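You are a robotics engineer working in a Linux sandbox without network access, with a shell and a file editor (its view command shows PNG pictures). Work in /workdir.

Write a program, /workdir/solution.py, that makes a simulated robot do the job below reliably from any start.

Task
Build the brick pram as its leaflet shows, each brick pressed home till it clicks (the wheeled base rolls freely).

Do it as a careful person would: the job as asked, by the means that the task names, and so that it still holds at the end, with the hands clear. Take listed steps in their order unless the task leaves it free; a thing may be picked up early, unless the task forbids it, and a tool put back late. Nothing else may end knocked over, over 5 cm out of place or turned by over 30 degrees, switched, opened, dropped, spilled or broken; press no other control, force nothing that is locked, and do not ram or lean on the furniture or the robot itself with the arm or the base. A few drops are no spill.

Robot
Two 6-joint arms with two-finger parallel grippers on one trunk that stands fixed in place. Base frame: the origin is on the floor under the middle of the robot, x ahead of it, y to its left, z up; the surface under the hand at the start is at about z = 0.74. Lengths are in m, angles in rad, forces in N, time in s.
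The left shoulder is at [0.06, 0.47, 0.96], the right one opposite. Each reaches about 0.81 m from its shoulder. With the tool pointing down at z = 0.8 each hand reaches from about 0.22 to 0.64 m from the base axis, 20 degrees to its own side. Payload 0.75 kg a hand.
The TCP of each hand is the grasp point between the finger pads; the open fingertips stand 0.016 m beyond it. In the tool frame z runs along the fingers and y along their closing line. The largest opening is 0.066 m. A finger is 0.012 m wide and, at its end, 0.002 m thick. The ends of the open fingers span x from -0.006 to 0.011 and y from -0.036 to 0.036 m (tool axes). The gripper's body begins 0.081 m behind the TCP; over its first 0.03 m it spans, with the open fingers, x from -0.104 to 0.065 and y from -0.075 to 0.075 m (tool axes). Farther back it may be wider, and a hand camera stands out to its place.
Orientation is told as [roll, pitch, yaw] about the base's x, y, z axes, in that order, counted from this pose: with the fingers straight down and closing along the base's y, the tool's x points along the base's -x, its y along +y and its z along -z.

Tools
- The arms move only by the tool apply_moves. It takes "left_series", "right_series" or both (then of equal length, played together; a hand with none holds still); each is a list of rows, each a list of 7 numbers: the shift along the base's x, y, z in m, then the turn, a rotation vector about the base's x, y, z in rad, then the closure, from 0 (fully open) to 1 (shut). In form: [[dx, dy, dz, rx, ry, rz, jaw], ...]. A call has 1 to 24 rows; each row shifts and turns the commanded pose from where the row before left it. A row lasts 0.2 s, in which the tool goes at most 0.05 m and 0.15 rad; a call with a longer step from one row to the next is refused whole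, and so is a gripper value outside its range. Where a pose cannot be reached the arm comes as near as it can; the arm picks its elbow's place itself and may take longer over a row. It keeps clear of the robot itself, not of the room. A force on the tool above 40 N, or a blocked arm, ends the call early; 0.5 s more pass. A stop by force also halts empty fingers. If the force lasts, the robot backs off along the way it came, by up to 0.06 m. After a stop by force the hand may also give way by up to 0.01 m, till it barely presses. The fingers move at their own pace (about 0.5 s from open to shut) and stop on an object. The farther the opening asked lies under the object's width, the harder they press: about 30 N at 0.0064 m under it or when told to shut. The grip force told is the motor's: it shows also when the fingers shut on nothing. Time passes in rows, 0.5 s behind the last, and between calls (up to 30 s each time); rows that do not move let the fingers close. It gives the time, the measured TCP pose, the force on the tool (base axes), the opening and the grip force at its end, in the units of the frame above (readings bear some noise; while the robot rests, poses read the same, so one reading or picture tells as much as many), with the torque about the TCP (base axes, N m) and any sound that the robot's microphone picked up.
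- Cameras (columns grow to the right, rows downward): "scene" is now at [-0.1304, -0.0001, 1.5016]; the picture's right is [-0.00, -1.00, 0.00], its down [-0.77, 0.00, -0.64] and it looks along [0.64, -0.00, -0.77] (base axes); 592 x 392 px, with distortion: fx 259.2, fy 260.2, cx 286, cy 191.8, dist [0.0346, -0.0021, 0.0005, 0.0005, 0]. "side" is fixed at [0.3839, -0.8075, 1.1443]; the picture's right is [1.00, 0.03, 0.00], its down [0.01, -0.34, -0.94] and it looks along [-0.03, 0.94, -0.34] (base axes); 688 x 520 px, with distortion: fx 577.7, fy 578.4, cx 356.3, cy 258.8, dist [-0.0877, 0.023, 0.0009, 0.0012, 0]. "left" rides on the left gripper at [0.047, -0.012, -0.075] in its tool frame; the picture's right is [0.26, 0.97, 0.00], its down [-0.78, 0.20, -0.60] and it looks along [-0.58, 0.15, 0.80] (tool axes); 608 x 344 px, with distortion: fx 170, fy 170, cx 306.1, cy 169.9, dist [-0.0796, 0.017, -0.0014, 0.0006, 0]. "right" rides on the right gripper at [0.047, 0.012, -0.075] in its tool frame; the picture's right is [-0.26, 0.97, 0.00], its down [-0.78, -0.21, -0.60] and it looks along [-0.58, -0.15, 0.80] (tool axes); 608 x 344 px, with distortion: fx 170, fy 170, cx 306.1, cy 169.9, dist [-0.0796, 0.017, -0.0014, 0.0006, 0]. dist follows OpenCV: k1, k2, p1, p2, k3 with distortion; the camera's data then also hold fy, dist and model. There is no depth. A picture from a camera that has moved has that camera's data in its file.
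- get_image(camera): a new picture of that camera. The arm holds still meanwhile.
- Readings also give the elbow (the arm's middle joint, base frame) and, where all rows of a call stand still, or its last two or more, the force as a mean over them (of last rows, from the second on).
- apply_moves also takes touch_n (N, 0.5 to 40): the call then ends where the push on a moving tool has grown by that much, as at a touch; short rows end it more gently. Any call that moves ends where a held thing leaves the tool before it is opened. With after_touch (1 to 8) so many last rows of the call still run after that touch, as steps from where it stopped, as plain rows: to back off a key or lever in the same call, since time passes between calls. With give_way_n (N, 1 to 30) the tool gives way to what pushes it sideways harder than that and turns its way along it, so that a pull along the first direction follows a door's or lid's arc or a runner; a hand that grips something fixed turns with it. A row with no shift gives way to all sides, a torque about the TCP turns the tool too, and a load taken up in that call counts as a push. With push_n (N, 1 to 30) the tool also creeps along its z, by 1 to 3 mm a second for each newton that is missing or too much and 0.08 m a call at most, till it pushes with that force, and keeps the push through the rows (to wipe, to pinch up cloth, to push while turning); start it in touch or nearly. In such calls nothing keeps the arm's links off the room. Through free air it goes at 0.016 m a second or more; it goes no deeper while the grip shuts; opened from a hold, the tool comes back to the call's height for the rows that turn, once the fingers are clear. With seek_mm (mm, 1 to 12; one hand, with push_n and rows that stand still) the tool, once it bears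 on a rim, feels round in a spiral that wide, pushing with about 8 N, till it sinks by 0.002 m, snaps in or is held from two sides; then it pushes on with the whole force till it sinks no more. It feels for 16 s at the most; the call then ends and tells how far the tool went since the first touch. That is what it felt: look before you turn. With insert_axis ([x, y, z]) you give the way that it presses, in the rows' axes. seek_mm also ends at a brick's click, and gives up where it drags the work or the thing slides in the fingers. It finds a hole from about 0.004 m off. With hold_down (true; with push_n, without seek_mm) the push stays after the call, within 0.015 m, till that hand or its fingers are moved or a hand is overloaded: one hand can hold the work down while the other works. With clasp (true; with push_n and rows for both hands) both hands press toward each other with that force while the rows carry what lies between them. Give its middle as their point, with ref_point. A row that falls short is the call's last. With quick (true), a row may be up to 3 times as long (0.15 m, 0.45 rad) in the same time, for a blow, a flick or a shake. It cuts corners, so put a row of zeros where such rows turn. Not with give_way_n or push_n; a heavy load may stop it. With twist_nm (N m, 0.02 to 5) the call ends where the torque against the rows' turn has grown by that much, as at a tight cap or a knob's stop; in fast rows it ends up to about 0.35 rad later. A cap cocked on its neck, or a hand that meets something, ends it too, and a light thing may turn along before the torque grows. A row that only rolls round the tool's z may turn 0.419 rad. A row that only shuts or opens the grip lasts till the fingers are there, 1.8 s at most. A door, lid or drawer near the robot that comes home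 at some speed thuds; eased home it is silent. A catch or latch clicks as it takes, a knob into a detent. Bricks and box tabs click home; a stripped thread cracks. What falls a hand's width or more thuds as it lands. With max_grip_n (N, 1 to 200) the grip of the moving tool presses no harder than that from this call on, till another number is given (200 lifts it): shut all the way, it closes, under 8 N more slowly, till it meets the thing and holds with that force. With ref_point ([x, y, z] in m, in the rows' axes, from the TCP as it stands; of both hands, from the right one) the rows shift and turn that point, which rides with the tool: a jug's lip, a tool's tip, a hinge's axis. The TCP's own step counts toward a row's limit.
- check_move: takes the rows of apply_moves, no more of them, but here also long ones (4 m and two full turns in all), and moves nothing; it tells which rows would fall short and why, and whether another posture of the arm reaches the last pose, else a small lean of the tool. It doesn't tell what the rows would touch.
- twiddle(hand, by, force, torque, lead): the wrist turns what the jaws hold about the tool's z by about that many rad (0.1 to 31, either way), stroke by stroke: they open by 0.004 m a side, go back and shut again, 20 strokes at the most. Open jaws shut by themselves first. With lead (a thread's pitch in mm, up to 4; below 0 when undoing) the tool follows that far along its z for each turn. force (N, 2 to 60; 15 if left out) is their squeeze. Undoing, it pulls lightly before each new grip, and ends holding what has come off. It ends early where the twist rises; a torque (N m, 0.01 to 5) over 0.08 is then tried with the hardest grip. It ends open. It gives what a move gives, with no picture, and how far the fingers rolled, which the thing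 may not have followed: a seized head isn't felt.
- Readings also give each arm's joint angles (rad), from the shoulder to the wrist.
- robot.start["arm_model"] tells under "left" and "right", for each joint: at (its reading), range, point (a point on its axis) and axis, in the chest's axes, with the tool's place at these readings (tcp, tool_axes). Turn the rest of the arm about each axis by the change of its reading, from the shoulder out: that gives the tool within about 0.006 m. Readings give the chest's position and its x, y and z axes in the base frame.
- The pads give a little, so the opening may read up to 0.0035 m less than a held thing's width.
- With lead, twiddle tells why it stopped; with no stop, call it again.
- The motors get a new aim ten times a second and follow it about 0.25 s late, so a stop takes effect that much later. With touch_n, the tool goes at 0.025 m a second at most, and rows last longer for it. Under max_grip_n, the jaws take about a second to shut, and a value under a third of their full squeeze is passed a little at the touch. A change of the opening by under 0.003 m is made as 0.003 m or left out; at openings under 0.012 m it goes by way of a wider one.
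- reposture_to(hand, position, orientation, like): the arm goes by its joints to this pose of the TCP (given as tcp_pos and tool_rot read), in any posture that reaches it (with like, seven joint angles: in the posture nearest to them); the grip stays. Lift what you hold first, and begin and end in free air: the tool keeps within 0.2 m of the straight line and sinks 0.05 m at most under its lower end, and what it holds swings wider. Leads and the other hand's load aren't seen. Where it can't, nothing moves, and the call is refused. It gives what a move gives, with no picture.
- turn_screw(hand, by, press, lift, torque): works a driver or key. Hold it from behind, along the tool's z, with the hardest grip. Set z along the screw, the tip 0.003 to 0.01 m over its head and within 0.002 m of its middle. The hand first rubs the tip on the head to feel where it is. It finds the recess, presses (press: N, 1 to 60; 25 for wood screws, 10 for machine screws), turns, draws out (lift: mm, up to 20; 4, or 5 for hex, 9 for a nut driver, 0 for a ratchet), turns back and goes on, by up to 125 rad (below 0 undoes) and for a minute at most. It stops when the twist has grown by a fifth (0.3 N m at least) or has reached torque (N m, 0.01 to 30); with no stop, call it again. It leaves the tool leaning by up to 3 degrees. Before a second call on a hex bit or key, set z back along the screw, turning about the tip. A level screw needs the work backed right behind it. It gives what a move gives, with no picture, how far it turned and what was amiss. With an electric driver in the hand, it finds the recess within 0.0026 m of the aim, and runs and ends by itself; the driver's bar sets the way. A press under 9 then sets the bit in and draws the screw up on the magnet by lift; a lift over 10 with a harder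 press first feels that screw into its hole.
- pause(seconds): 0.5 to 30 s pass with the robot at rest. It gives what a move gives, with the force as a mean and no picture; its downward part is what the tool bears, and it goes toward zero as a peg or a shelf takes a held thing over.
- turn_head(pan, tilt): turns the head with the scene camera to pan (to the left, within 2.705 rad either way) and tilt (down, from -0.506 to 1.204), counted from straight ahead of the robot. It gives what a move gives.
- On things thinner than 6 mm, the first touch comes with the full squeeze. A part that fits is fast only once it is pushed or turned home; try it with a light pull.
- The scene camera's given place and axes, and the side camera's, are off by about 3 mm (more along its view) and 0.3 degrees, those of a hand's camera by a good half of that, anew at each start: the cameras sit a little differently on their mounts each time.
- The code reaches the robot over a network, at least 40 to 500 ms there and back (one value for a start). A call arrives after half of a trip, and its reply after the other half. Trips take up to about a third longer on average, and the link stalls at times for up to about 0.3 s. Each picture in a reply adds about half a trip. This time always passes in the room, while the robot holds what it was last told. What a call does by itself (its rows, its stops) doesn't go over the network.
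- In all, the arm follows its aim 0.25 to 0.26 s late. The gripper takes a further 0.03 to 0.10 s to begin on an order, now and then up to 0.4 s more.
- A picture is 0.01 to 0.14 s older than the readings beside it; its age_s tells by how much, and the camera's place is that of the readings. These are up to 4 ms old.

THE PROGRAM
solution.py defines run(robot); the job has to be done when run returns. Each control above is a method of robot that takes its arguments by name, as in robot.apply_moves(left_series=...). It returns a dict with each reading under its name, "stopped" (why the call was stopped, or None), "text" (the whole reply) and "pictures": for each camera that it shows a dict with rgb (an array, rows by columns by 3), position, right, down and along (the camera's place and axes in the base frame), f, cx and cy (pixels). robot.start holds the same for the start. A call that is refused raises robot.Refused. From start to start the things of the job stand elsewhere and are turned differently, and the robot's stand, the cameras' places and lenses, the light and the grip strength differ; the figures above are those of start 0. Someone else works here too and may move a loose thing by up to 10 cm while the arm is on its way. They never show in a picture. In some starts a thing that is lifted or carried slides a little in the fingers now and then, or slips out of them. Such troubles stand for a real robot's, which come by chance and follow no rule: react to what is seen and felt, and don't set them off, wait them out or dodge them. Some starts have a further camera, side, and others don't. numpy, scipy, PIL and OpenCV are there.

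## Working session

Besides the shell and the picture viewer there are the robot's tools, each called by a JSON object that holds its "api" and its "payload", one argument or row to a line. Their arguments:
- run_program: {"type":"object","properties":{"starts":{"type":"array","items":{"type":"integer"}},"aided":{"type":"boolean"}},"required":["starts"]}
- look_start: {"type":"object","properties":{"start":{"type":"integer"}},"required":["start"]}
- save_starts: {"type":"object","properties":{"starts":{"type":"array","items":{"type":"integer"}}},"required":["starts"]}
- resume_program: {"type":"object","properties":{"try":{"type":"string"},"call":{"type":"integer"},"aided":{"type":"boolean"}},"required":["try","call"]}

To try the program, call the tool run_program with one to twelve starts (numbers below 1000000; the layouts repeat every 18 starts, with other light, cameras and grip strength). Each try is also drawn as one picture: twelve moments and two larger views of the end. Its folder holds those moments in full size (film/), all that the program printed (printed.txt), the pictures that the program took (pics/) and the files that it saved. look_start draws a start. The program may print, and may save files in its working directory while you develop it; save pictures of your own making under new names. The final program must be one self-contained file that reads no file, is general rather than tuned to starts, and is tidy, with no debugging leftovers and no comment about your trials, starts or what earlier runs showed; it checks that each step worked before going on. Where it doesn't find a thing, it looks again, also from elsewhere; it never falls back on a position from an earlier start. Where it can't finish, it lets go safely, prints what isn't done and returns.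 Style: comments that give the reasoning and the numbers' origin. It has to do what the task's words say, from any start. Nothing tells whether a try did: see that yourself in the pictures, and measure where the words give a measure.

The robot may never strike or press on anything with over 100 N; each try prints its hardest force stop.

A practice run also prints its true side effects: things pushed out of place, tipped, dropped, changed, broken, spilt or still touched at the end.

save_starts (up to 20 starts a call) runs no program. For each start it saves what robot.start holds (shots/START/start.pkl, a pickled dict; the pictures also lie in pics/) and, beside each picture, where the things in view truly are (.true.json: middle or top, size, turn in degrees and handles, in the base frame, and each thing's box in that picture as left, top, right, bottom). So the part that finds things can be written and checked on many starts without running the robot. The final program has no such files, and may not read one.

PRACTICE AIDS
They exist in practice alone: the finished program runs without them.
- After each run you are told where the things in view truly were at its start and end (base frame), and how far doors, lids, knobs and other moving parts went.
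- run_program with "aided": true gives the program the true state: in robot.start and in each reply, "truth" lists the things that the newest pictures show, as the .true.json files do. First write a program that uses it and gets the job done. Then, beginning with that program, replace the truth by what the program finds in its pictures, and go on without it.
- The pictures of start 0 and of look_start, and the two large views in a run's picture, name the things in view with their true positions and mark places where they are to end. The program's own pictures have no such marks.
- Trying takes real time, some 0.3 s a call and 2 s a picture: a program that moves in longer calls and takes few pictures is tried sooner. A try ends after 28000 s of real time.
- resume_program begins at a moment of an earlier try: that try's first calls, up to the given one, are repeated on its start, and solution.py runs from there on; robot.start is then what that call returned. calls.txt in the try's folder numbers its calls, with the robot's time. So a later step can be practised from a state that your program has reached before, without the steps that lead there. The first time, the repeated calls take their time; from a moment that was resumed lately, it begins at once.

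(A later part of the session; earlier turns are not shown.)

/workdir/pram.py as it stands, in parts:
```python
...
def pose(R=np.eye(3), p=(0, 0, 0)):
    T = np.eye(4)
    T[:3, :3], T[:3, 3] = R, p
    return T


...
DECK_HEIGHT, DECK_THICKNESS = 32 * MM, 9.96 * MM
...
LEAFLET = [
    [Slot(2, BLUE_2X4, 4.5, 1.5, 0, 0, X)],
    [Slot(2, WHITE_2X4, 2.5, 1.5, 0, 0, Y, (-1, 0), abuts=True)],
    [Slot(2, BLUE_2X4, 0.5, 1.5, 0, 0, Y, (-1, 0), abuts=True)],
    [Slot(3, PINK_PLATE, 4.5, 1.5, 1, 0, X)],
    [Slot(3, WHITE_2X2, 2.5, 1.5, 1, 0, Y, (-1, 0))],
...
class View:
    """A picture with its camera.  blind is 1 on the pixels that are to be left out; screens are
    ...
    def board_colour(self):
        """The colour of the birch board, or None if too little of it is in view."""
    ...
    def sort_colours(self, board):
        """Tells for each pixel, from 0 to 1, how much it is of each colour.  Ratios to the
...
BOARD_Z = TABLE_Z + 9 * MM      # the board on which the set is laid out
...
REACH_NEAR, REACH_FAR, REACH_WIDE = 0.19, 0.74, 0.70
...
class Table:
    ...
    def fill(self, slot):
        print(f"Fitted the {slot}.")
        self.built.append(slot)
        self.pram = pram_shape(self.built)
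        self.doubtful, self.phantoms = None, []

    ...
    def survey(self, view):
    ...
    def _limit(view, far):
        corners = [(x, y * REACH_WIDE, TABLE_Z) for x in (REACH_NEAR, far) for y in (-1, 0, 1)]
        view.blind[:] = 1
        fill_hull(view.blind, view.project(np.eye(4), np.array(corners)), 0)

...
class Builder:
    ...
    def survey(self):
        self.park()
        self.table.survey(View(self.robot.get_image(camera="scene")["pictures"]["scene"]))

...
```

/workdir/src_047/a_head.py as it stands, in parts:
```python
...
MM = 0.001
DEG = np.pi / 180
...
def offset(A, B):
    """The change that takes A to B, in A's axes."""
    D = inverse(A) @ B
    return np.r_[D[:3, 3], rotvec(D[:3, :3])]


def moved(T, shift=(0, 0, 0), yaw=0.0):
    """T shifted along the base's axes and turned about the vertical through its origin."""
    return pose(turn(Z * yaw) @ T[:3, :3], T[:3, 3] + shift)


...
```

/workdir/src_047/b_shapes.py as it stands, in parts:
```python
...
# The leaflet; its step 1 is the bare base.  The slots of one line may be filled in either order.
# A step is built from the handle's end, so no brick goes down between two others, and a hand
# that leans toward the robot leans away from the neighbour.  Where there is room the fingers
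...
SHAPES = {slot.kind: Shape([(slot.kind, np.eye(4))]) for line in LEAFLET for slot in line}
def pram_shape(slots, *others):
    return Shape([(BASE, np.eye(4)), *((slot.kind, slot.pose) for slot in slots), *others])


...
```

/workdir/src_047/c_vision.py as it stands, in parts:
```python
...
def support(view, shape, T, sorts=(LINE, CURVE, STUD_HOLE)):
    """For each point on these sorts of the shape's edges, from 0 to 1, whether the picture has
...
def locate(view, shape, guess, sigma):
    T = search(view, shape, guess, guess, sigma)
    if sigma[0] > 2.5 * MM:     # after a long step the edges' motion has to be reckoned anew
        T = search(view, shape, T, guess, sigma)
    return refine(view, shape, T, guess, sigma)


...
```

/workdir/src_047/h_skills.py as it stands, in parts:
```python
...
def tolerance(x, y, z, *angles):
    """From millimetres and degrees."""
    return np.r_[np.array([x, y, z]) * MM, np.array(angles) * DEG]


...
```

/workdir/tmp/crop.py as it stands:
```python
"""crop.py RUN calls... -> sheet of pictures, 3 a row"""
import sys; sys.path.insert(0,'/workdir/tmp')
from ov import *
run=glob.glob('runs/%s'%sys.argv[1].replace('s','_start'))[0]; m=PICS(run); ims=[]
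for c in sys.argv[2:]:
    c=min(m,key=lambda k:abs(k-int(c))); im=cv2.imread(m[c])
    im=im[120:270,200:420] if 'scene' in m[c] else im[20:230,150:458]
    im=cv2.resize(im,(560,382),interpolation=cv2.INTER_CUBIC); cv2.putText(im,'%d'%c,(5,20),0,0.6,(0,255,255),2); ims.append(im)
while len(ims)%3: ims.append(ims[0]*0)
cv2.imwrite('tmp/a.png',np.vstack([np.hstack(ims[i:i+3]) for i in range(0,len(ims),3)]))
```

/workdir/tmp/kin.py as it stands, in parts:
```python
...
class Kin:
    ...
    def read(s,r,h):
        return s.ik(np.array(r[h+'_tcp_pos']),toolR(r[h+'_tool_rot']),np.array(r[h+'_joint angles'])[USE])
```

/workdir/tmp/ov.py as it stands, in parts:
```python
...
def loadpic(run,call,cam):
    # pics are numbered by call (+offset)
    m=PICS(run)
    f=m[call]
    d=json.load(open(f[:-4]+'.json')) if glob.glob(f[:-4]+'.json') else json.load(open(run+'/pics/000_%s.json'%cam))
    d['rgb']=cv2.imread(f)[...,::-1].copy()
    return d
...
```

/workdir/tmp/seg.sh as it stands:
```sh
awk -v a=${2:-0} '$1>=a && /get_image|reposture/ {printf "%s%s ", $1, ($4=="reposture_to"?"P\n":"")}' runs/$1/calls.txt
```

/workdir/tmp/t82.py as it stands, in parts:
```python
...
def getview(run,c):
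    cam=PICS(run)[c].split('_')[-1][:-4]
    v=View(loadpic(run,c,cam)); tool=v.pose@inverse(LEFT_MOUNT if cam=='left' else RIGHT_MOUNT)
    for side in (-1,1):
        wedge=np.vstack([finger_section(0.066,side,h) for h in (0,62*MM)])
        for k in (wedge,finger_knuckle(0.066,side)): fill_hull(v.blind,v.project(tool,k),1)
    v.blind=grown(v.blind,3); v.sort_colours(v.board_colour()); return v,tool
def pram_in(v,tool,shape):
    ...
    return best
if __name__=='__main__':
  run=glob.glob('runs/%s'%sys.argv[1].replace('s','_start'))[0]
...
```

View /workdir/tmp/a.png

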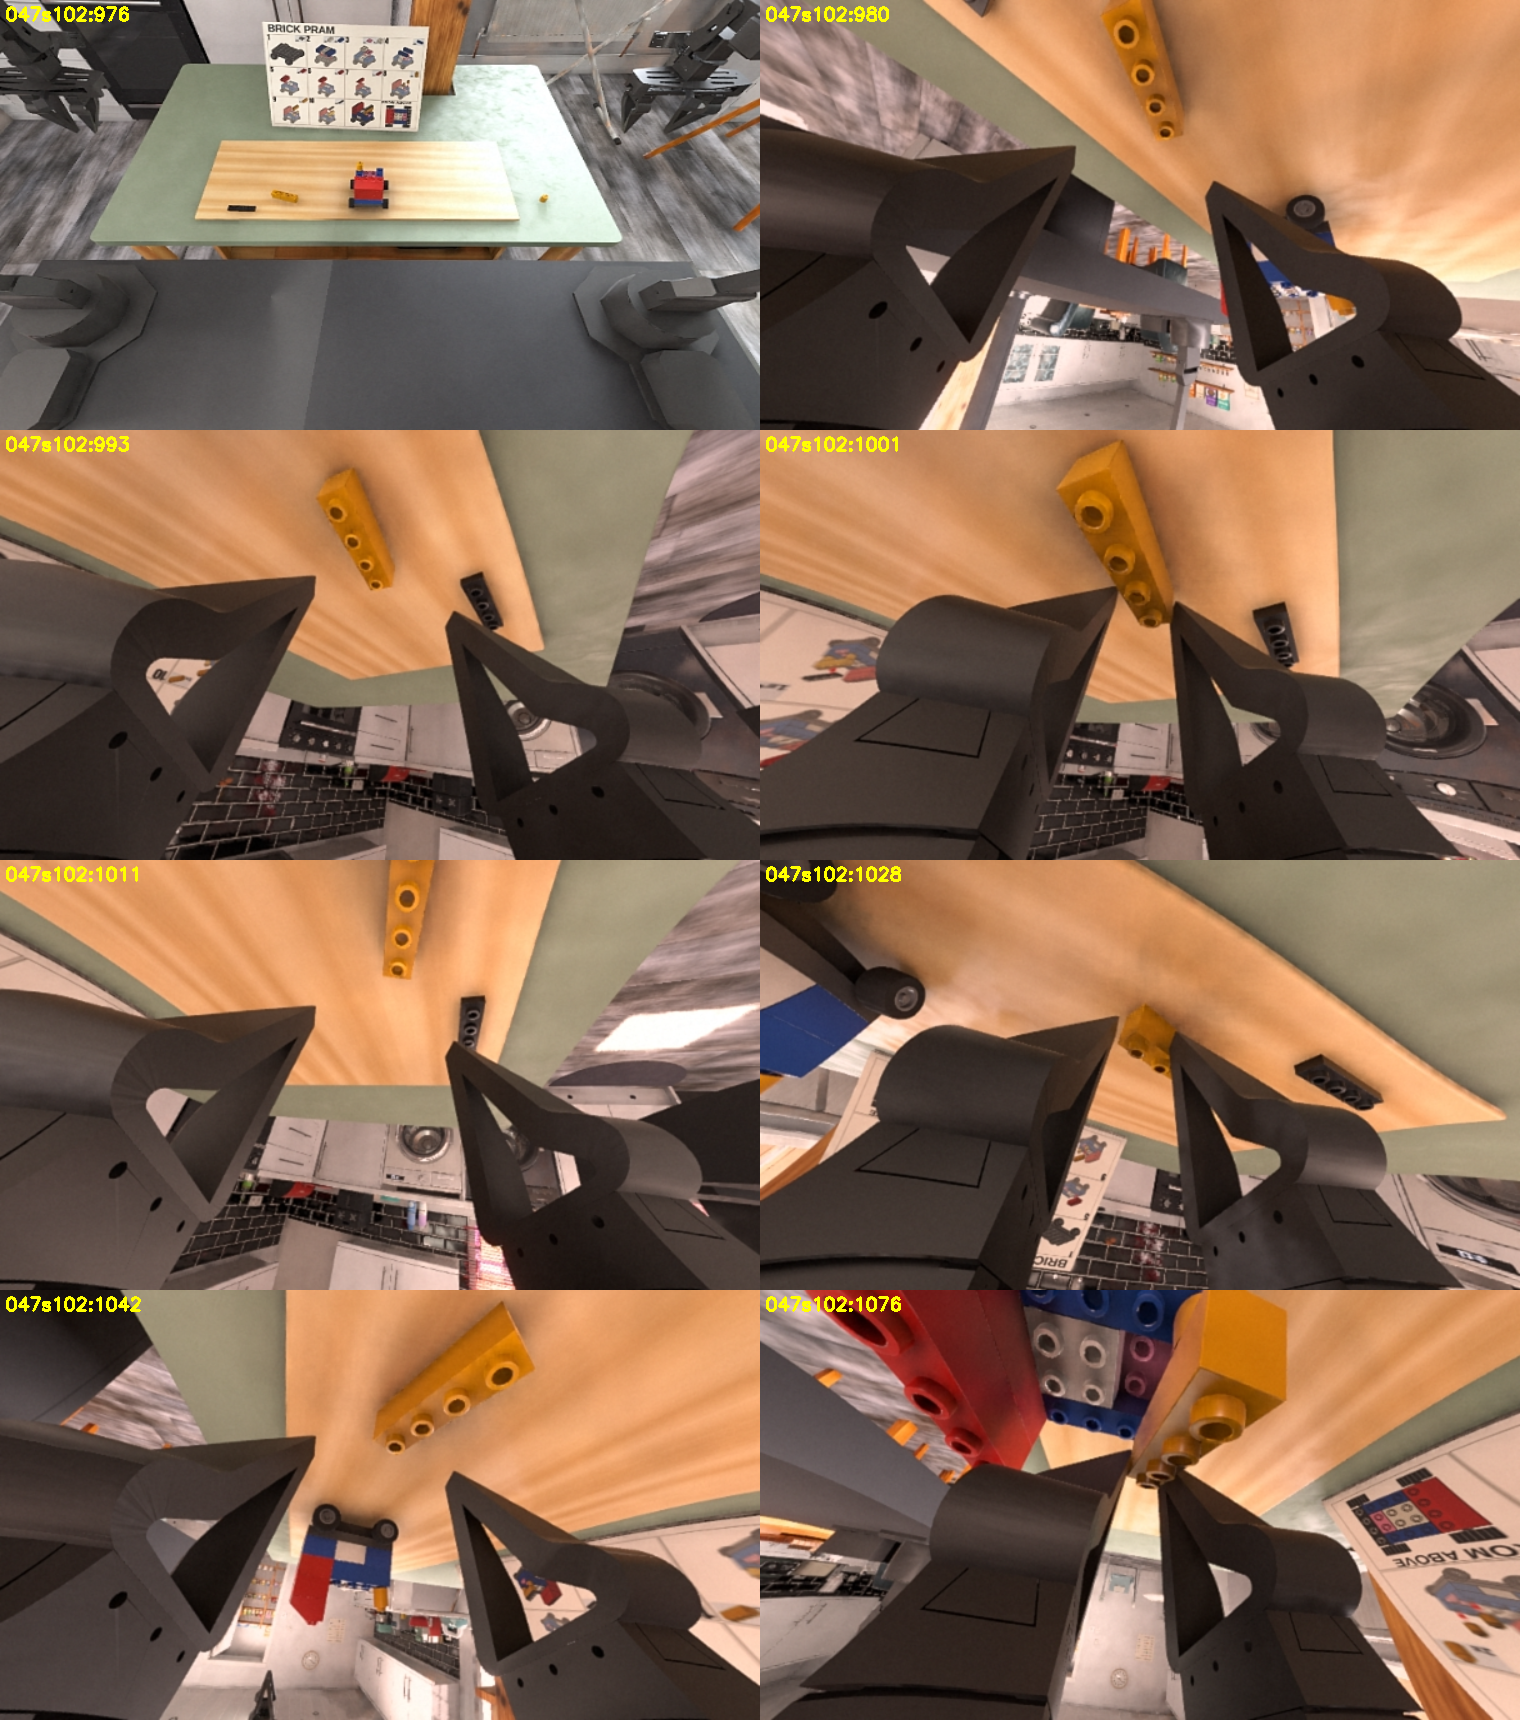

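```bash
cd /workdir; cat > tmp/t102.py <<'E'
import sys,time; sys.path.insert(0,'/workdir/tmp')
from ov import *
import pram; pram.print=lambda *a:None; from builtins import print
np.set_printoptions(precision=3,suppress=True)
run='runs/047_start102'
ALL=[s for l in LEAFLET for s in l]
old=Table._patch_fits
def pf(self,view,pixel,kinds):
    f=old(self,view,pixel,kinds); print('   patch',pixel,[(k.name,round(s.score,1),round(s.fill,2)) for k,s in f.items()]); return f
Table._patch_fits=pf
for c in map(int,sys.argv[1:]):
    t=Table()
    for s in ALL[:11]: t.fill(s)
    t.pram_pose=pose(p=(0.41,0.0,BOARD_Z+DECK_HEIGHT))
    v=View(loadpic(run,c,'scene')); t.survey(v)
    print(c,[(i.kind.name,i.pose[:3,3]) for i in t.items])
v=View(loadpic(run,c,'scene')); t._limit(v,REACH_FAR); v.sort_colours(v.board_colour())
im=np.hstack([v.image[120:240,130:500,::-1],np.repeat(v.colours['yellow'][120:240,130:500,None]*255,3,2)])
im=np.vstack([v.image[120:240,130:500,::-1],np.repeat(v.colours['yellow'][120:240,130:500,None]*255,3,2),np.repeat(v.colours['table'][120:240,130:500,None]*255,3,2)])
cv2.imwrite('tmp/a.png',cv2.resize(im,None,fx=3.5,fy=3.5,interpolation=cv2.INTER_NEAREST))
E
rm -f tmp/a.png; python3 tmp/t102.py 652 801 866 894 940 976 1008; sh tmp/seg.sh 047_start102 600 | head -8
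```

```text
   patch [315.224 131.977] [('yellow round', 159.2, np.float32(0.63)), ('yellow 1x4', 193.2, np.float32(0.32))]
   patch [305.136 138.864] [('yellow round', -176.8, np.float32(-0.82)), ('yellow 1x4', -679.4, np.float32(-0.94))]
   patch [326.816  77.411] [('black 1x4 plate', -713.4, np.float32(-0.67))]
652 [('yellow 1x4', array([ 0.479, -0.066,  0.749]))]
601 603 605 607 609 611 613 620P
 621 624 626 629 631 634 636 638 640 645 647 652 654 656 658 660 662 668P
 669 671 673 675P
 679 681 687P
 688 691 693 696 699 701 703 705 707 712 717 722 727 732 737 749P
 750 753 755 757 760 766P
 767 770 772 774 777 780 782 785 788 790 792 796 799 803 808 811 813 815 817 821 826 828 832 837 840 844 847 865P
 866 869 872 875 888 890 893PTraceback (most recent call last):
  File "/workdir/tmp/t102.py", line 15, in <module>
    v=View(loadpic(run,c,'scene')); t.survey(v)
           ~~~~~~~^^^^^^^^^^^^^^^
  File "/workdir/tmp/ov.py", line 10, in loadpic
    f=m[call]
      ~^^^^^^
KeyError: 801
```

View /workdir/tmp/a.png

```text
The path /workdir/tmp/a.png does not exist. Please provide a valid path.
```

```bash
cd /workdir; rm -f tmp/a.png; python3 tmp/t102.py 866 894 940 976 1008
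```

```text
   patch [223.286 181.685] [('yellow round', 25.3, np.float32(0.66)), ('yellow 1x4', 168.4, np.float32(0.92))]
   patch [273.917 147.25 ] [('yellow round', -11.4, np.float32(-0.35)), ('yellow 1x4', -70.0, np.float32(-0.77))]
   patch [187.755 189.636] [('black 1x4 plate', 77.7, np.float32(0.61))]
866 [('yellow 1x4', array([0.398, 0.192, 0.749])), ('black 1x4 plate', array([0.373, 0.297, 0.749]))]
   patch [223.324 181.706] [('yellow round', 25.5, np.float32(0.66)), ('yellow 1x4', 168.9, np.float32(0.92))]
   patch [274.059 148.765] [('yellow round', -1.4, np.float32(-0.04)), ('yellow 1x4', -62.9, np.float32(-0.66))]
   patch [187.67  189.615] [('black 1x4 plate', 74.9, np.float32(0.59))]
894 [('yellow 1x4', array([0.398, 0.192, 0.749])), ('yellow round', array([0.528, 0.039, 0.749])), ('black 1x4 plate', array([0.373, 0.298, 0.749]))]
   patch [221.624 178.909] [('yellow round', 26.3, np.float32(0.68)), ('yellow 1x4', 154.7, np.float32(0.91))]
   patch [268.412 144.118] [('yellow round', -2.9, np.float32(-0.09)), ('yellow 1x4', -59.2, np.float32(-0.66))]
   patch [187.731 189.593] [('black 1x4 plate', 72.5, np.float32(0.57))]
940 [('yellow 1x4', array([0.408, 0.198, 0.749])), ('yellow round', array([0.553, 0.059, 0.749])), ('black 1x4 plate', array([0.373, 0.298, 0.749]))]
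   patch [221.554 178.844] [('yellow round', 26.9, np.float32(0.68)), ('yellow 1x4', 154.1, np.float32(0.91))]
   patch [279.842 148.684] [('yellow round', 0.5, np.float32(0.02)), ('yellow 1x4', -58.2, np.float32(-0.62))]
   patch [187.495 189.579] [('black 1x4 plate', 70.2, np.float32(0.55))]
976 [('yellow 1x4', array([0.409, 0.199, 0.749])), ('yellow round', array([0.533, 0.02 , 0.749])), ('black 1x4 plate', array([0.373, 0.298, 0.749]))]
   patch [221.348 180.316] [('yellow round', 26.6, np.float32(0.69)), ('yellow 1x4', 156.6, np.float32(0.92))]
   patch [279.842 148.684] [('yellow round', 0.4, np.float32(0.01)), ('yellow 1x4', -57.8, np.float32(-0.62))]
   patch [187.898 189.602] [('black 1x4 plate', 71.4, np.float32(0.56))]
1008 [('yellow 1x4', array([0.403, 0.199, 0.749])), ('yellow round', array([0.533, 0.02 , 0.749])), ('black 1x4 plate', array([0.373, 0.297, 0.749]))][ WARN:0@2.123] global loadsave.cpp:1063 imwrite_ Unsupported depth image for selected encoder is fallbacked to CV_8U.
```

View /workdir/tmp/a.png

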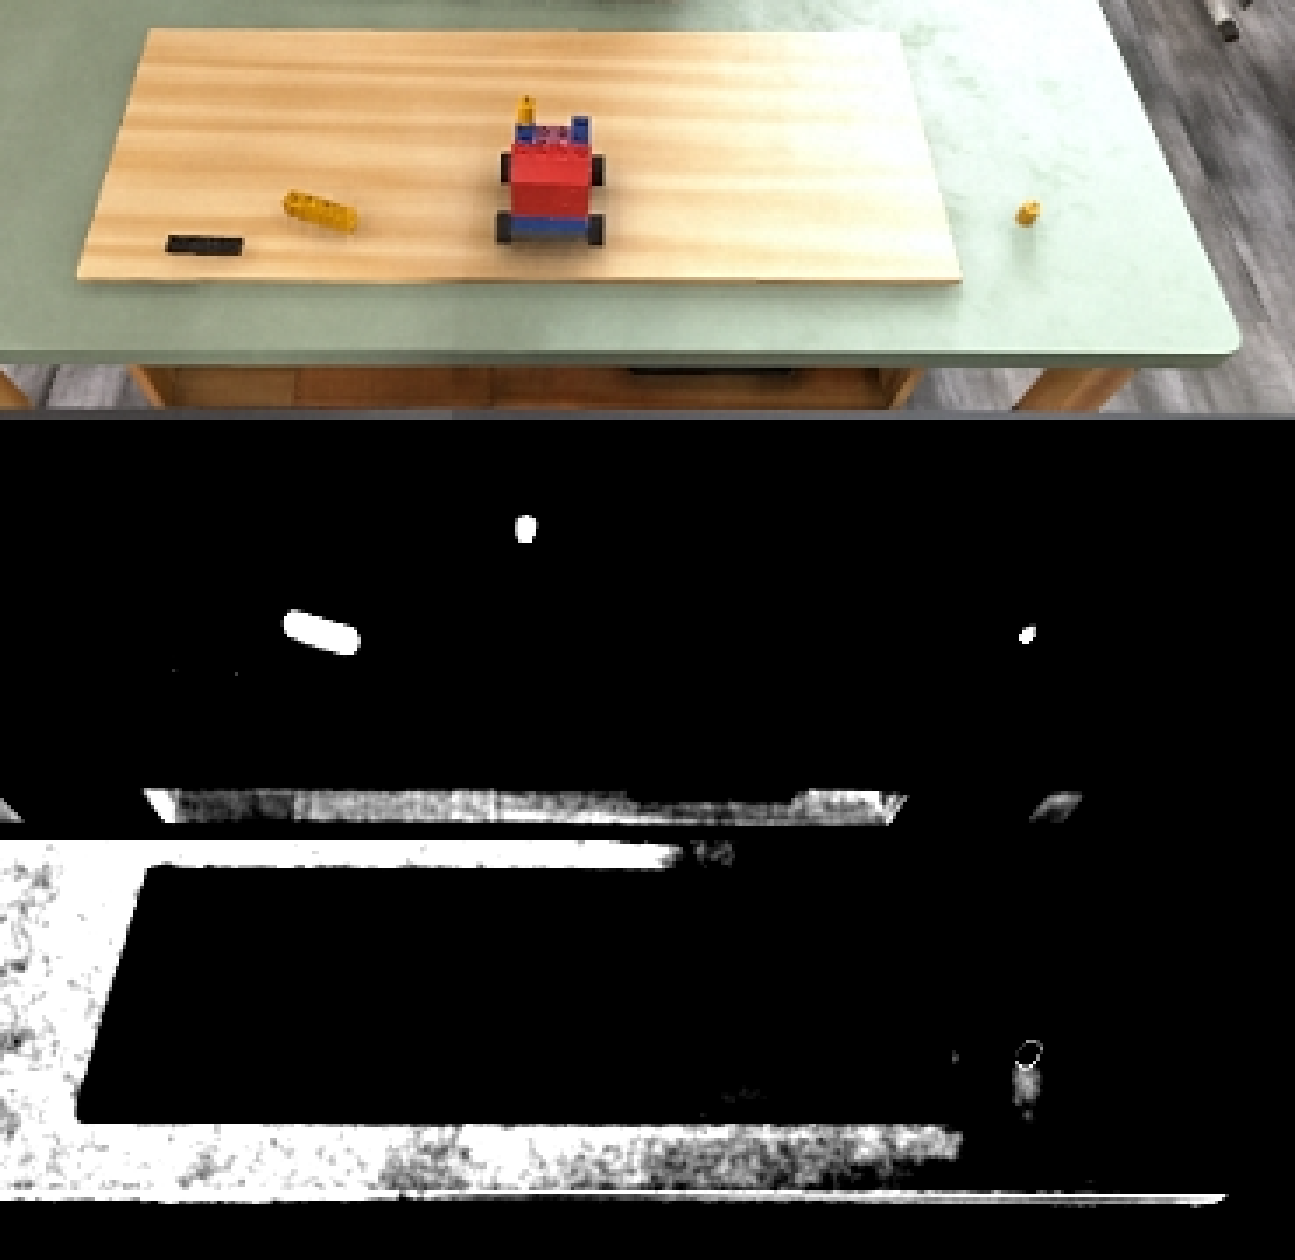

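```bash
cd /workdir; python3 tmp/t82.py 047s103 964 968 983 1060 1063 1066 1078 1148 1151 1164; sed -n '1055,1080p;1145,1166p' runs/047_start103/calls.txt | cut -c1-150; rm -f tmp/a.png; python3 tmp/crop.py 047s103 1046 1048 1050 1060 1066 1078 1148 1151 1164
```

```text
964 sup 0.00 | - | - | w 1x4 [-0.1 -0.1 -0.   0.1 -0.1  0.1] 0.00 | plate [-0.1 -0.1 -0.   0.  -0.   0. ] 0.00
968 sup 0.72 | - | - | w 1x4 [-1.9 -2.2 -0.8  3.5 -2.1 -3. ] 0.22 | plate [-2.7 -3.  -1.7 -0.6 -2.1  4.4] 0.17
983 sup 0.77 | round [ 0.  -0.2  0.  -0.3 -0.3 -0. ] 0.79 | - | w 1x4 [ 1.  -2.3  0.4  0.9  1.1  0.6] 0.29 | plate [-1.9  0.5 -1.  -0.   0.1 -0.2] 0.18
1060 sup 0.72 | - | - | w 1x4 [-0.3  0.1  1.9 -3.4  1.2  0. ] 0.89 | plate [ 0.   0.8 -4.  -3.6  0.9 -0. ] 0.89
1063 sup 0.70 | - | - | w 1x4 [-0.3 -0.1  2.1 -3.4  1.  -0.1] 0.71 | plate [-0.3  0.6 -3.9 -4.   1.4 -0.1] 0.96
1066 sup 0.71 | - | - | w 1x4 [-0.3 -0.3  2.1 -3.7  1.  -0.2] 0.82 | plate [-0.2  0.4 -4.1 -3.8  1.2 -0.3] 0.95
1078 sup 0.73 | - | - | w 1x4 [-0.6  0.5  1.5 -2.9 -0.2  0. ] 0.91 | plate [-0.8  0.8 -3.7 -4.2 -0.  -0.2] 0.90
1148 sup 0.62 | - | - | w 1x4 [-0.1  0.1  0.1 -0.5 -0.2  0. ] 0.45 | plate [ 0.7  1.3  2.7  1.   2.1 -0.3] 0.86
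1151 sup 0.68 | - | - | w 1x4 [ 0.2  0.   0.1 -0.8  0.2 -0.1] 0.84 | plate [ 0.6  1.1  4.1  1.1  2.4 -0.4] 0.94
1164 sup 0.68 | - | - | w 1x4 [-0.1  0.7 -0.2 -0.5  0.5  0. ] 0.74 | plate [ 0.8  1.7 -1.9 -1.  -4.1  0.6] 0.66
1055 1308.3 s apply_moves
1056 1309.2 s reposture_to
1057 1309.4 s get_image
1058 1311.6 s apply_moves
1059 1315.3 s apply_moves
1060 1315.4 s get_image
1061 1318.1 s apply_moves
1062 1319.3 s apply_moves
1063 1319.4 s get_image
1064 1320.7 s apply_moves
1065 1321.8 s apply_moves
1066 1321.9 s get_image
1067 1324.4 s apply_moves
1068 1325.5 s apply_moves
1069 1326.6 s apply_moves
1070 1327.5 s apply_moves
1071 1329.3 s apply_moves
1072 1331.0 s apply_moves
1073 1332.6 s apply_moves
1074 1334.7 s apply_moves
1075 1336.1 s apply_moves
1076 1337.4 s apply_moves
1077 1338.9 s apply_moves
1078 1339.0 s get_image
1079 1344.1 s apply_moves
1080 1345.0 s reposture_to
1145 1418.1 s get_image
1146 1420.5 s apply_moves
1147 1424.2 s apply_moves
1148 1424.3 s get_image
1149 1427.3 s apply_moves
1150 1428.4 s apply_moves
1151 1428.5 s get_image
1152 1430.1 s apply_moves
1153 1431.2 s apply_moves
1154 1432.3 s apply_moves
1155 1433.9 s apply_moves
1156 1435.6 s apply_moves
1157 1437.5 s apply_moves
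1158 1439.5 s apply_moves
1159 1441.6 s apply_moves
1160 1443.8 s apply_moves
1161 1445.7 s apply_moves
1162 1447.0 s apply_moves
1163 1448.7 s apply_moves
1164 1448.8 s get_image
1165 1453.8 s apply_moves
1166 1454.7 s reposture_to
```

View /workdir/tmp/a.png

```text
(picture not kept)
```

```bash
cd /workdir; cat src/g_plan.py
```

```text
# ---------------------------------------------------------------------------------------------
# Grips and plans
# ---------------------------------------------------------------------------------------------

# tool: the tool's pose in the thing's frame.  entry: how far the fingertips reach under its top.
Grip = namedtuple("Grip", "tool width opening entry tilt")
Plan = namedtuple("Plan", "cost hand item grip goal slot")

# The hand leans about its closing line, with its camera on the high side.  That brings the wrist
# nearer to the shoulder and lets the camera look down on the studs.
TILTS = np.array([20, 28, 12, 35, 3, -8]) * DEG
# At these the camera, which looks across the fingers at 35 degrees, also sees a brick's side.
FLAT_TILTS = np.array([12, 3, -8, -18, -26]) * DEG
LONGEST_STRETCH = 0.583     # shoulder to wrist; the arm is straight at 0.606
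PRAM_MARGIN = 0.07          # from the board's front edge to the pram's middle
PRAM_NEAREST = 0.375        # then a hand that leans back from its hood clears the robot's platform
WHEEL_MARGIN = 0.011        # no work is done on a pram with a wheel nearer to an edge than this


def make_grip(middle, closing, up, tilt, width, top, lowest):
    """The grip whose pads are on the vertical through middle, with the fingertips' low corner
    at the height lowest.  All in the thing's frame; heights run along up."""
    outward = np.cross(closing, -up)
    R = np.array([outward, closing, -up]).T @ turn(Y * tilt)
    corner = TIP_HALF_WIDTH * abs(np.sin(tilt))
    tip = middle + up * (lowest + corner - middle @ up)
    tip += outward * min(top - lowest, 10 * MM) / 2 * np.tan(tilt)
    return Grip(pose(R, tip - R @ TIP), width, min(FULL_OPENING, width + 12 * MM), top - lowest,
                tilt)


def slot_grips(slot):
    """The grips with which a brick can go into its slot."""
    kind, closing = slot.kind, slot.pose[:3, :3].T @ slot.closing
    # Pads that close along y let the pram tip about them, so they stay inside its axles.
    x = slot.pose[0, 3]
    inward = (np.clip(x, -26 * MM, 26 * MM) - x) * slot.closing[1]
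    # A pad that stood out beyond a thin brick's side would catch on the neighbour there.
    middle = np.array([inward, 2.5 * MM * slot.berth[1], 0]) @ slot.pose[:3, :3]
    # The fingertips must end above the studs beneath, or at least above the bricks beneath.
    lowest = 1.8 * MM if kind.height == PLATE else STUD_HEIGHT + 2.5 * MM
    grips = [make_grip(middle, side * closing, Z, tilt, 2 * np.abs(closing) @ half_size(kind),
                       kind.height, lowest)
             for side in (1, -1) for tilt in (FLAT_TILTS if slot.slim else TILTS)]
    # Fingers that leant toward the neighbour would come down on its ends.
    return [grip for grip in grips if not slot.abuts or (slot.pose @ grip.tool)[0, 2] > 0]


def seesaw_presses(slot):
    """One finger stands on the handle and the other 2 mm over the hood, as the brick goes home.
    The pram tips only till the hood meets that finger, and as the axle is near the handle, that
    gets four fifths of the push.  A second hand on the hood would keep the pram from rolling,
    and a push of 1 N along it pries the handle off.  A round brick bears the fingertip's low
    corner on the rim of its stud.  A long one bears the fingertip on two studs, and if it is tall,
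    1.5 mm toward the hood: while the pram is tipped, a push on its middle would lever it over."""
    single = slot.studs == 1
    aside = (STUD_RADIUS + STUD_BORE) / 2 if single else 1.5 * MM * (slot.kind.height == BRICK)
    handle = slot.pose[:3, 3] + Z * (slot.kind.height + STUD_HEIGHT) - X * aside
    hood = HOOD_STUD + Z * 2 * MM + Y * handle[1]
    closing, opening = unit(handle - hood), np.linalg.norm(handle - hood) - TIP_THICKNESS
    up, presses = np.cross(closing, Y), []
    for side, tilt in itertools.product((1, -1), FLAT_TILTS):
        middle = (handle + hood) / 2 + Y * single * side * TIP_HALF_WIDTH * np.sign(tilt)
        press = make_grip(middle, side * closing, up, tilt, 0, middle @ up, middle @ up)
        presses.append(press._replace(width=opening, opening=opening))
    return presses


def top_presses(slot):
    """The ways to set the fingertips on a brick in its slot, in the pram's frame.  The low corner
    of the shut fingers bears between the studs, well inside the axles."""
    if slot.overhangs:
        return seesaw_presses(slot)
    corner = np.clip(slot.pose[:3, 3], -29.5 * MM, 29.5 * MM)
    top, presses = slot.pose[2, 3] + slot.kind.height, []
    for side, tilt in itertools.product((1, -1), TILTS):
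        closing = side * (X if slot.slim else Y)
        middle = corner + np.cross(Z, closing) * TIP_HALF_WIDTH * np.sign(tilt)
        presses.append(make_grip(middle, closing, Z, tilt, 0, top, top))
    return presses


def resting_axis(kind, T):
    """Which way is up in the frame of a brick that lies at T."""
    up = T[2, :3]
    if kind.form == "round" and abs(up[2]) < 0.7:
        return unit(up * (1, 1, 0))
    return np.sign(up) * (np.abs(up) == np.abs(up).max())


def loose_grips(kind, T, tilts):
    """The grips on the middle of a brick, however it lies."""
    half, up = half_size(kind), resting_axis(kind, T)
    middle, reach = Z * half[2], np.abs(up) @ half
    axes = [(axis, axis @ (2 * half + Z * STUD_HEIGHT))
            for axis in ((Y,) if kind.form == "slope" else (X, Y, Z))]
    if kind.form == "round":
        sides = [same[:3, 0] for same in symmetries(kind)[:6]] if up[2] else [np.cross(up, Z)]
        axes = [(side, 2 * ROUND_RADIUS) for side in sides] + axes[2:]
        reach = reach if up[2] else ROUND_RADIUS
    lowest = middle @ up + max(-4.5 * MM, 1.8 * MM - reach)
    return [make_grip(middle, side * axis, up, tilt, width, middle @ up + reach, lowest)
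            for axis, width in axes if abs(axis @ up) < 0.1 for side in (1, -1) for tilt in tilts]


def pram_grips(built, doubtful):
    """The grips across the highest part that is as wide as the pram.  The fingers are lined up
    over the side walls and over any brick in doubt, which they have to get past."""
    tops = [(slot.pose[2, 3] + BRICK, slot.pose[0, 3]) for slot in built
            if slot.kind.across == 2 and slot.kind.along == 4]
    top, x = max(tops + [(0, 0)], key=lambda at: (round(at[0] / MM), -abs(at[1])))
    walls = [slot.pose[2, 3] + BRICK for slot in built if slot.kind == BLUE_1X4]
    if doubtful and abs(doubtful.pose[0, 3] - x) < 2.5 * PITCH:
        walls.append(doubtful.pose[2, 3] + BRICK)
    return [make_grip(X * np.clip(x, -26 * MM, 26 * MM), side * Y, Z, tilt * DEG,
                      2 * half_size(BASE)[1], max(walls + [top]), top - 10 * MM)
            for side in (1, -1) for tilt in (20, 10, 30, 0, 36, 42)]


class Planner:
    def __init__(self, table, hands):
        self.table, self.hands = table, hands
        self.failures = []      # (hand, kind, grip) of plans that did not work out

    def _cost(self, hand, kind, grip, start, goal):
        """Lower is better; None if the arm is too short."""
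        stretches = [hand.stretch(moved(T @ grip.tool, Z * 0.015)) for T in (start, goal)]
        if max(stretches) > LONGEST_STRETCH:
            return None
        repeats = sum(1 + 2 * np.allclose(grip.tool, old.tool, atol=0.01)
                      for who, what, old in self.failures if who is hand and what == kind)
        return (5 * max(0, stretches[0] - 0.55) + 10 * max(0, stretches[1] - 0.54)
                + 0.4 * abs(abs(grip.tilt) - TILTS[0]) + 0.2 * (grip.tilt < 0) + 0.05 * repeats
                + 0.3 * np.linalg.norm(goal[:3, 3] - start[:3, 3])
                + 0.005 * (3 - np.trace(start[:3, :3].T @ goal[:3, :3])))

    @staticmethod
    def _has_room(hand, T):
        """Whether the hand can be at T and above it and be corrected there: with roll to spare,
        and with the wrist bent, as a straight one cannot turn the hand sideways."""
        solutions = [hand.kinematics.solve(hand.as_read(moved(T, Z * z))) for z in (0, 0.05)]
        return all(angles is not None and abs(angles[5]) < 2.75 and angles[4] > 0.25
                   for angles in solutions)

    @staticmethod
    def _can_press(plan):
        """A hard push is commanded 3 cm deep, and the robot cuts short a command that would meet
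        its platform.  The pram may roll 15 mm toward that meanwhile."""
        T = plan.hand.as_read(moved(plan.goal @ plan.grip.tool, (-0.015, 0, -0.03)))
        return not meets_platform(apply(T, gripper_points(plan.grip.opening)))

    def _first_sound(self, plans, start=None):
        """The cheapest of the plans that passes the slower checks.  start: the thing's pose, if
        it is not the item's."""
        for plan in sorted((plan for plan in plans if plan.cost is not None),
                           key=lambda plan: plan.cost):
            at = plan.item.pose if start is None else start
            if (self.table.is_clear(plan.grip, at, plan.item)
                    and (self._can_press(plan) if plan.slot
                         else self.table.is_clear(plan.grip, plan.goal, plan.item))
                    and all(self._has_room(plan.hand, T @ plan.grip.tool)
                            for T in (at, plan.goal))):
                return plan
        return None

    def direct(self, slots, items, start=None, pram_pose=None):
        """A plan to take one of the upright items straight to one of the slots.  start and
        pram_pose stand in for the poses that the item and the pram have now."""
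        plans, pram_pose = [], self.table.pram_pose if pram_pose is None else pram_pose
        for slot, item in itertools.product(slots, items):
            at = item.pose if start is None else start
            for hand, grip, same in itertools.product(self.hands, slot_grips(slot),
                                                      symmetries(slot.kind)):
                grip = grip._replace(tool=same @ grip.tool)
                goal = pram_pose @ slot.pose @ inverse(same)
                plans.append(Plan(self._cost(hand, item.kind, grip, at, goal), hand, item, grip,
                                  goal, slot))
        return self._first_sound(plans, start)

    def free_spots(self, item, near):
        """The free places on the board for an item, the handiest first: those toward the point
        near, and 0.33 m from a shoulder, where the hand can lean every way.  The lane in which
        the pram rolls is left out; the pram would also hide a brick there."""
        def awkwardness(spot):
            reach = min(np.linalg.norm((spot - hand.kinematics.points[SHOULDER])[:2])
                        for hand in self.hands)
            return abs(reach - 0.33) + 0.3 * np.linalg.norm(spot - near)

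        (x0, y0), (x1, y1) = self.table.board.min(0), self.table.board.max(0)
        spots = [np.array([x, y, BOARD_Z]) for x in np.arange(x0 + 0.045, x1 - 0.04, 0.04)
                 for y in np.arange(y0 + 0.045, y1 - 0.04, 0.04) if abs(y) > 0.1]
        return (spot for spot in sorted(spots, key=awkwardness)
                if self.table.is_free(item.shape, pose(p=spot), item, 0.025))

    @staticmethod
    def set_on(item, R, spot):
        """The pose of an item that is turned by R, with its middle over a spot that it touches."""
        T = pose(R, spot - R[:, 2] * item.kind.height / 2)
        return moved(T, Z * (spot[2] - apply(T, item.shape.corners())[:, 2].min()))

    def shift(self, item, helps):
        """A plan to put a brick that is hemmed in, turned badly or out of reach elsewhere, at a
        pose that helps."""
        grips = loose_grips(item.kind, item.pose, TILTS)
        level = turn(np.cross(item.pose[:3, :3] @ resting_axis(item.kind, item.pose), Z))
        for spot in self.free_spots(item, item.middle()):
            plans = []
            for yaw in np.arange(-135, 181, 45) * DEG:
                goal = self.set_on(item, turn(Z * yaw) @ level @ item.pose[:3, :3], spot)
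                if self.table.is_free(item.shape, goal, item, 0.02) and helps(goal):
                    plans += [Plan(self._cost(hand, item.kind, grip, item.pose, goal), hand, item,
                                   grip, goal, None) for hand in self.hands for grip in grips]
            plan = self._first_sound(plans)
            if plan:
                return plan
        return None

    def stand_up(self, item, start):
        """A plan to give a fallen brick a quarter turn toward upright: the hand takes it leaning
        one way and puts it down leaning the other way.  The gripper's body allows 40 degrees each
        way; the brick drops the rest by itself."""
        grips = [grip for grip in loose_grips(item.kind, start, np.array([40, -40]) * DEG)
                 if (start[:3, :3] @ turn(grip.tool[:3, 1] * -2 * grip.tilt))[2, 2]
                 > start[2, 2] + 0.5 and self.table.is_clear(grip, start, item)]
        for spot in itertools.islice(self.free_spots(item, start[:3, 3]), 12 if grips else 0):
            plans = []
            for grip, hand, yaw in itertools.product(grips, self.hands, range(-150, 181, 30)):
                R = turn(Z * yaw * DEG) @ start[:3, :3] @ turn(grip.tool[:3, 1] * -2 * grip.tilt)
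                goal = self.set_on(item, R, spot)
                if self.table.is_free(item.shape, goal, item, 0.02):
                    plans.append(Plan(self._cost(hand, item.kind, grip, start, goal), hand, item,
                                      grip, goal, None))
            plan = self._first_sound(plans, start)
            if plan:
                return plan
        return None

    def pram_move(self, gain, helps=None):
        """A plan to bring the pram to where both arms reach it best, or else to the best pose
        that helps.  None if it stands safely and would not come nearer by gain."""
        table = self.table

        def farthest(T):
            return max(np.linalg.norm((T[:3, 3] - hand.kinematics.points[SHOULDER])[:2])
                       for hand in self.hands)

        front = max(table.board[:, 0].min() + PRAM_MARGIN, PRAM_NEAREST)
        goals = sorted((pose(p=(front + x, y, BOARD_Z + DECK_HEIGHT))
                        for x in np.arange(0, 0.16, 0.015) for y in np.arange(-0.15, 0.16, 0.015)),
                       key=farthest)
        T, grips = table.pram_pose, pram_grips(table.built, table.doubtful)
        safe = table.wheel_margin() > 2 * WHEEL_MARGIN and T[0, 0] > np.cos(20 * DEG)
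        for goal in goals:
            if safe and farthest(T) < farthest(goal) + gain:
                return None
            if table.is_free(table.pram, goal, table.pram, 0.03) and (not helps or helps(goal)):
                plan = self._first_sound(
                    [Plan(self._cost(hand, BASE, grip, T, goal), hand, table.pram, grip, goal, None)
                     for hand in self.hands for grip in grips], T)
                if plan:
                    return plan
        return None

    def pram_aside(self):
        """A plan to uncover what lies behind the pram."""
        y = self.table.pram_pose[1, 3]
        return self.pram_move(-1, lambda T: abs(T[1, 3] - y) > 4 * PITCH)

    def review(self, T):
        """A plan to press from above on the doubtful brick, with the pram at T."""
        pram, slot = self.table.pram, self.table.doubtful
        plans = [Plan(self._cost(hand, BASE, grip, T, T), hand, pram, grip, T, slot)
                 for hand in self.hands for grip in top_presses(slot)]
        return self._first_sound(plans, T)

    @staticmethod
    def _is_easy(plan):
        """Whether the plan would hold with the pram a centimetre farther off."""
        return plan and plan.hand.stretch(plan.goal @ plan.grip.tool) < LONGEST_STRETCH - 0.01

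    def next_plan(self):
        """What to do next, or None if the next brick isn't seen or can't be had."""
        table = self.table
        if table.doubtful and table.rider is None:
            return (table.wheel_margin() < WHEEL_MARGIN and self.pram_move(0)
                    or self.review(table.pram_pose)
                    or self.pram_move(-0.08, lambda T: self._is_easy(self.review(T)))
                    or self.pram_move(-0.03))
        slots = next(filter(None, ([slot for slot in line if slot not in table.built]
                                   for line in LEAFLET)))
        items = [item for item in table.items if item.kind == slots[0].kind]
        if table.doubtful:
            slots = [table.doubtful]
            items = [Item(slots[0].kind, table.pram_pose @ table.rider, True, riding=True)]
        if not items:
            return None
        upright = [item for item in items if item.upright()]

        def within_easy_reach(pram_pose):
            return self._is_easy(self.direct(slots, upright, pram_pose=pram_pose))

        # Once it carries bricks, the pram is moved only if it has got well out of place or if
        # that brings a slot within reach.
        plan = None if table.doubtful else self.pram_move(0.07 if table.built else 0.02)
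        plan = plan or self.direct(slots, upright)
        if upright and not table.doubtful:
            plan = plan or self.pram_move(0.02, within_easy_reach)
        for item in items:
            if item.upright():
                plan = plan or self.shift(item, lambda T: self.direct(slots, [item], T))
            else:
                plan = plan or self.stand_up(item, item.pose) \
                    or self.shift(item, lambda T: self.stand_up(item, T))
        return plan or self.pram_move(-0.05, within_easy_reach) or self.pram_move(0.01)
```

```bash
cd /workdir; nproc; cat > tmp/t103.py <<'E'
import sys,time; sys.path.insert(0,'/workdir/tmp')
from t82 import *
from multiprocessing import Pool
cv2.setNumThreads(1)
def plans(run):
    P=[[]]
    for l in open(run+'/calls.txt'):
        w=l.split()
        if w[3]=='get_image': P[-1].append(int(w[0]))
        if w[3]=='reposture_to': P.append([])
    return [p for p in P if p]
def job(run):
    out=[run]; P=plans(run)
    rev=[p for p in P[-8:] if 3<=len(p)<=9]
    for p in rev[-3:]:
        c=p[-1]; line=' %d(%d)'%(c,len(p))
        try:
            v,tool=getview(run,c)
            res=[]
            for n in (13,14):
                s,g=pram_in(v,tool,pram_shape(ALL[:n])); res.append(((support(v,pram_shape(ALL[:n]),g)-0.5).sum(),n,g)); v.screens=[]
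            _,n,g=max(res,key=lambda r:r[0]); sl=ALL[n-1]
            v.screens=[(pram_shape(ALL[:n-1]),g,0)]
            b=locate(v,SHAPES[sl.kind],moved(g@sl.pose,Z*2*MM),tolerance(0.5,0.5,2.5,1,1,1)); o=offset(g@sl.pose,b)
            line+=' %s %s %.2f top %.1f'%(sl.kind.name[-5:],o/np.r_[[MM]*3,[DEG]*3],support(v,SHAPES[sl.kind],b).mean(),(o[2]+abs(o[3])*0.024)/MM)
        except Exception as e: line+=' '+repr(e)
        out.append(line)
    return '\n'.join(out)
if __name__=='__main__':
    runs=[r for r in sorted(glob.glob('runs/04[67]_start*')) if 'is built' in open(r+'/printed.txt').read()]
    with Pool(4) as p:
        for o in p.imap(job,runs): print(o,flush=True)
E
OMP_NUM_THREADS=1 OPENBLAS_NUM_THREADS=1 timeout 400 python3 tmp/t103.py
```

```text
2
runs/046_start80
 1135(8) Setback('too little of it is in view')
 1147(4) Setback('too little of it is in view')
 1249(6) plate [-0.  -0.1 -0.1 -0.1  0.2  0.1] 1.00 top -0.0
runs/046_start84
 811(5) w 1x4 [-0.1 -0.   0.5  0.  -0.3 -0.3] 0.22 top 0.5
 1014(5) w 1x4 [-0.  -0.   0.1  0.1 -0.3 -0. ] 0.83 top 0.2
 1402(7) plate [ 0.1 -0.   0.   0.1 -0.2  0.1] 0.77 top 0.1
runs/046_start85
 891(5) w 1x4 [-0.   0.1  0.6 -0.1 -0.1 -0.2] 0.91 top 0.6
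 908(3) w 1x4 [ 0.5 -0.2  0.9  0.1  0.1  0. ] 0.48 top 0.9
 981(5) plate [-0.1 -0.   0.1 -0.1  0.  -0.1] 0.98 top 0.2
runs/046_start86
 900(5) plate [-0.1 -0.1  2.2  0.1  0.   0.1] 0.26 top 2.2
 961(6) w 1x4 [-0.  -0.1 -0.1  0.1  0.5  0.2] 0.77 top -0.0
 1075(5) plate [-0.  -0.  -0.2 -0.2  0.  -0.4] 0.83 top -0.1
runs/046_start87
 883(5) plate [ 0.   0.1  0.9 -0.1 -0.   0.1] 0.02 top 1.0
 1020(5) w 1x4 [-0.1 -0.   0.2  0.1 -0.  -0. ] 0.95 top 0.2
 1105(5) w 1x4 [-0.1  0.   2.9 -0.2  0.   0.1] 0.67 top 2.9
runs/046_start88
 820(5) w 1x4 [-0.  -0.   0.1  0.1  0.  -0.1] 0.90 top 0.2
 850(8) Setback('too little of it is in view')
 940(6) plate [-0.   0.  -0.3 -0.1  0.2 -0.1] 0.87 top -0.3
runs/046_start89
 864(5) w 1x4 [-0.2 -0.   2.   0.1 -0.5  0.2] 0.11 top 2.0
 925(4) w 1x4 [-0.1 -0.1  0.5  0.1 -0.2  0.1] 0.99 top 0.6
 996(4) plate [-0.2 -0.   0.2 -0.1  0.1 -0.1] 0.89 top 0.2
runs/046_start90
 980(4) w 1x4 [-0.5 -0.   2.1 -0.  -0.2 -0. ] 0.52 top 2.1
 1329(5) w 1x4 [-0.1  0.   0.1 -0.1  0.2  0. ] 0.82 top 0.2
 1428(6) plate [-0.1 -0.1 -0.1  0.1  0.2 -0.1] 0.89 top -0.1
runs/046_start91
 1201(6) w 1x4 [-0.4 -0.2  3.8  0.3 -0.1  0.2] 0.64 top 4.0
 1227(6) w 1x4 [-0.4 -0.2  3.4  0.3 -0.   0.3] 0.61 top 3.5
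 1254(4) plate [-0.2 -0.1  0.2  0.   0.1 -0.1] 1.00 top 0.2
runs/046_start94
 1130(9) w 1x4 [ 0.3 -0.2  1.6 -0.   0.2 -0.5] 0.37 top 1.7
 1268(5) w 1x4 [-0.  -0.   0.6 -0.1 -0.2  0.2] 0.99 top 0.6
 1330(5) plate [-0.1 -0.   0.4  0.1 -0.1  0.1] 0.98 top 0.5
runs/047_start100
 991(7) w 1x4 [ 0.1 -0.   3.5  0.1  0.2 -0.1] 0.26 top 3.5
 1066(4) w 1x4 [ 0.  -0.1  0.1  0.  -0.2  0.1] 0.82 top 0.1
 1151(5) plate [-0.1  0.   0.1 -0.   0.1  0. ] 0.99 top 0.1
runs/047_start103
 983(8) w 1x4 [-0.1  0.   2.5 -0.  -0.   0. ] 0.20 top 2.5
 1078(5) plate [ 0.   0.5 -2.6 -1.   0.1 -0.2] 0.92 top -2.2
 1164(4) plate [-0.3 -0.1  1.6  0.  -0.5  0.2] 0.60 top 1.6
runs/047_start107
 1009(5) plate [-0.1  0.1  0.5 -0.1 -0.1 -0.1] 0.05 top 0.6
 1111(4) w 1x4 [-0.1  0.   0.1 -0.1  0.2 -0.2] 0.79 top 0.1
 1171(4) plate [-0.1  0.   0.2 -0.1  0.3 -0.2] 0.87 top 0.3
runs/047_start115
 943(6) plate [-0.2 -0.1  2.8  0.   0.  -0.1] 0.15 top 2.8
 1064(5) w 1x4 [-0.1 -0.   0.4 -0.1 -0.1  0. ] 1.00 top 0.5
 1123(4) plate [-0.1 -0.   0.4 -0.1  0.1  0.4] 1.00 top 0.4
runs/047_start92
 1058(5) w 1x4 [-0.  -0.1  0.   0.1 -0.1  0.3] 0.72 top 0.1
 1197(7) w 1x4 [ 0.1 -0.1  0.  -0.1 -0.4  0. ] 0.62 top 0.0
 1269(5) plate [-0.1 -0.1  0.5 -0.2  0.2  0. ] 0.99 top 0.6
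runs/047_start93
 863(5) w 1x4 [ 0.   0.2  3.2 -0.4  0.2 -0. ] 0.19 top 3.4
 939(4) w 1x4 [-0.1  0.   0.6 -0.   0.   0. ] 0.97 top 0.6
 1000(4) plate [-0.2 -0.   0.7 -0.1  0.  -0. ] 1.00 top 0.7
runs/047_start95
 761(4) w 1x4 [-0.3 -0.1 -0.  -0.  -0.2 -0.1] 0.32 top -0.0
 817(5) w 1x4 [ 0.  -0.  -0.  -0.   0.1  0. ] 0.80 top -0.0
 876(4) plate [-0.1  0.  -0.   0.1  0.3 -0.2] 0.75 top 0.0
runs/047_start96
 760(4) plate [-0.1 -0.2  1.3  0.  -0.1 -0. ] 0.01 top 1.4
 868(5) w 1x4 [-0.2 -0.1  0.1 -0.1  0.4  0.1] 0.77 top 0.1
 929(5) plate [-0.1 -0.   0.1 -0.   0.4 -0.2] 0.88 top 0.1
runs/047_start98
 973(5) plate [ 0.1  0.1  0.6 -0.2 -0.   0.3] 0.10 top 0.7
 1068(4) w 1x4 [ 0.  -0.   0.1 -0.  -0.1  0. ] 0.99 top 0.1
 1233(5) plate [ 0.  -0.   0.  -0.1  0.2  0. ] 0.98 top 0.1
runs/047_start99
 904(4) w 1x4 [-0.   0.   1.  -0.1 -0.1  0.1] 0.26 top 1.1
 970(4) w 1x4 [-0.1 -0.1 -0.  -0.1  0.2 -0.1] 0.86 top 0.0
 1032(4) plate [-0.  -0.   0.  -0.1  0.  -0.1] 0.78 top 0.0
```

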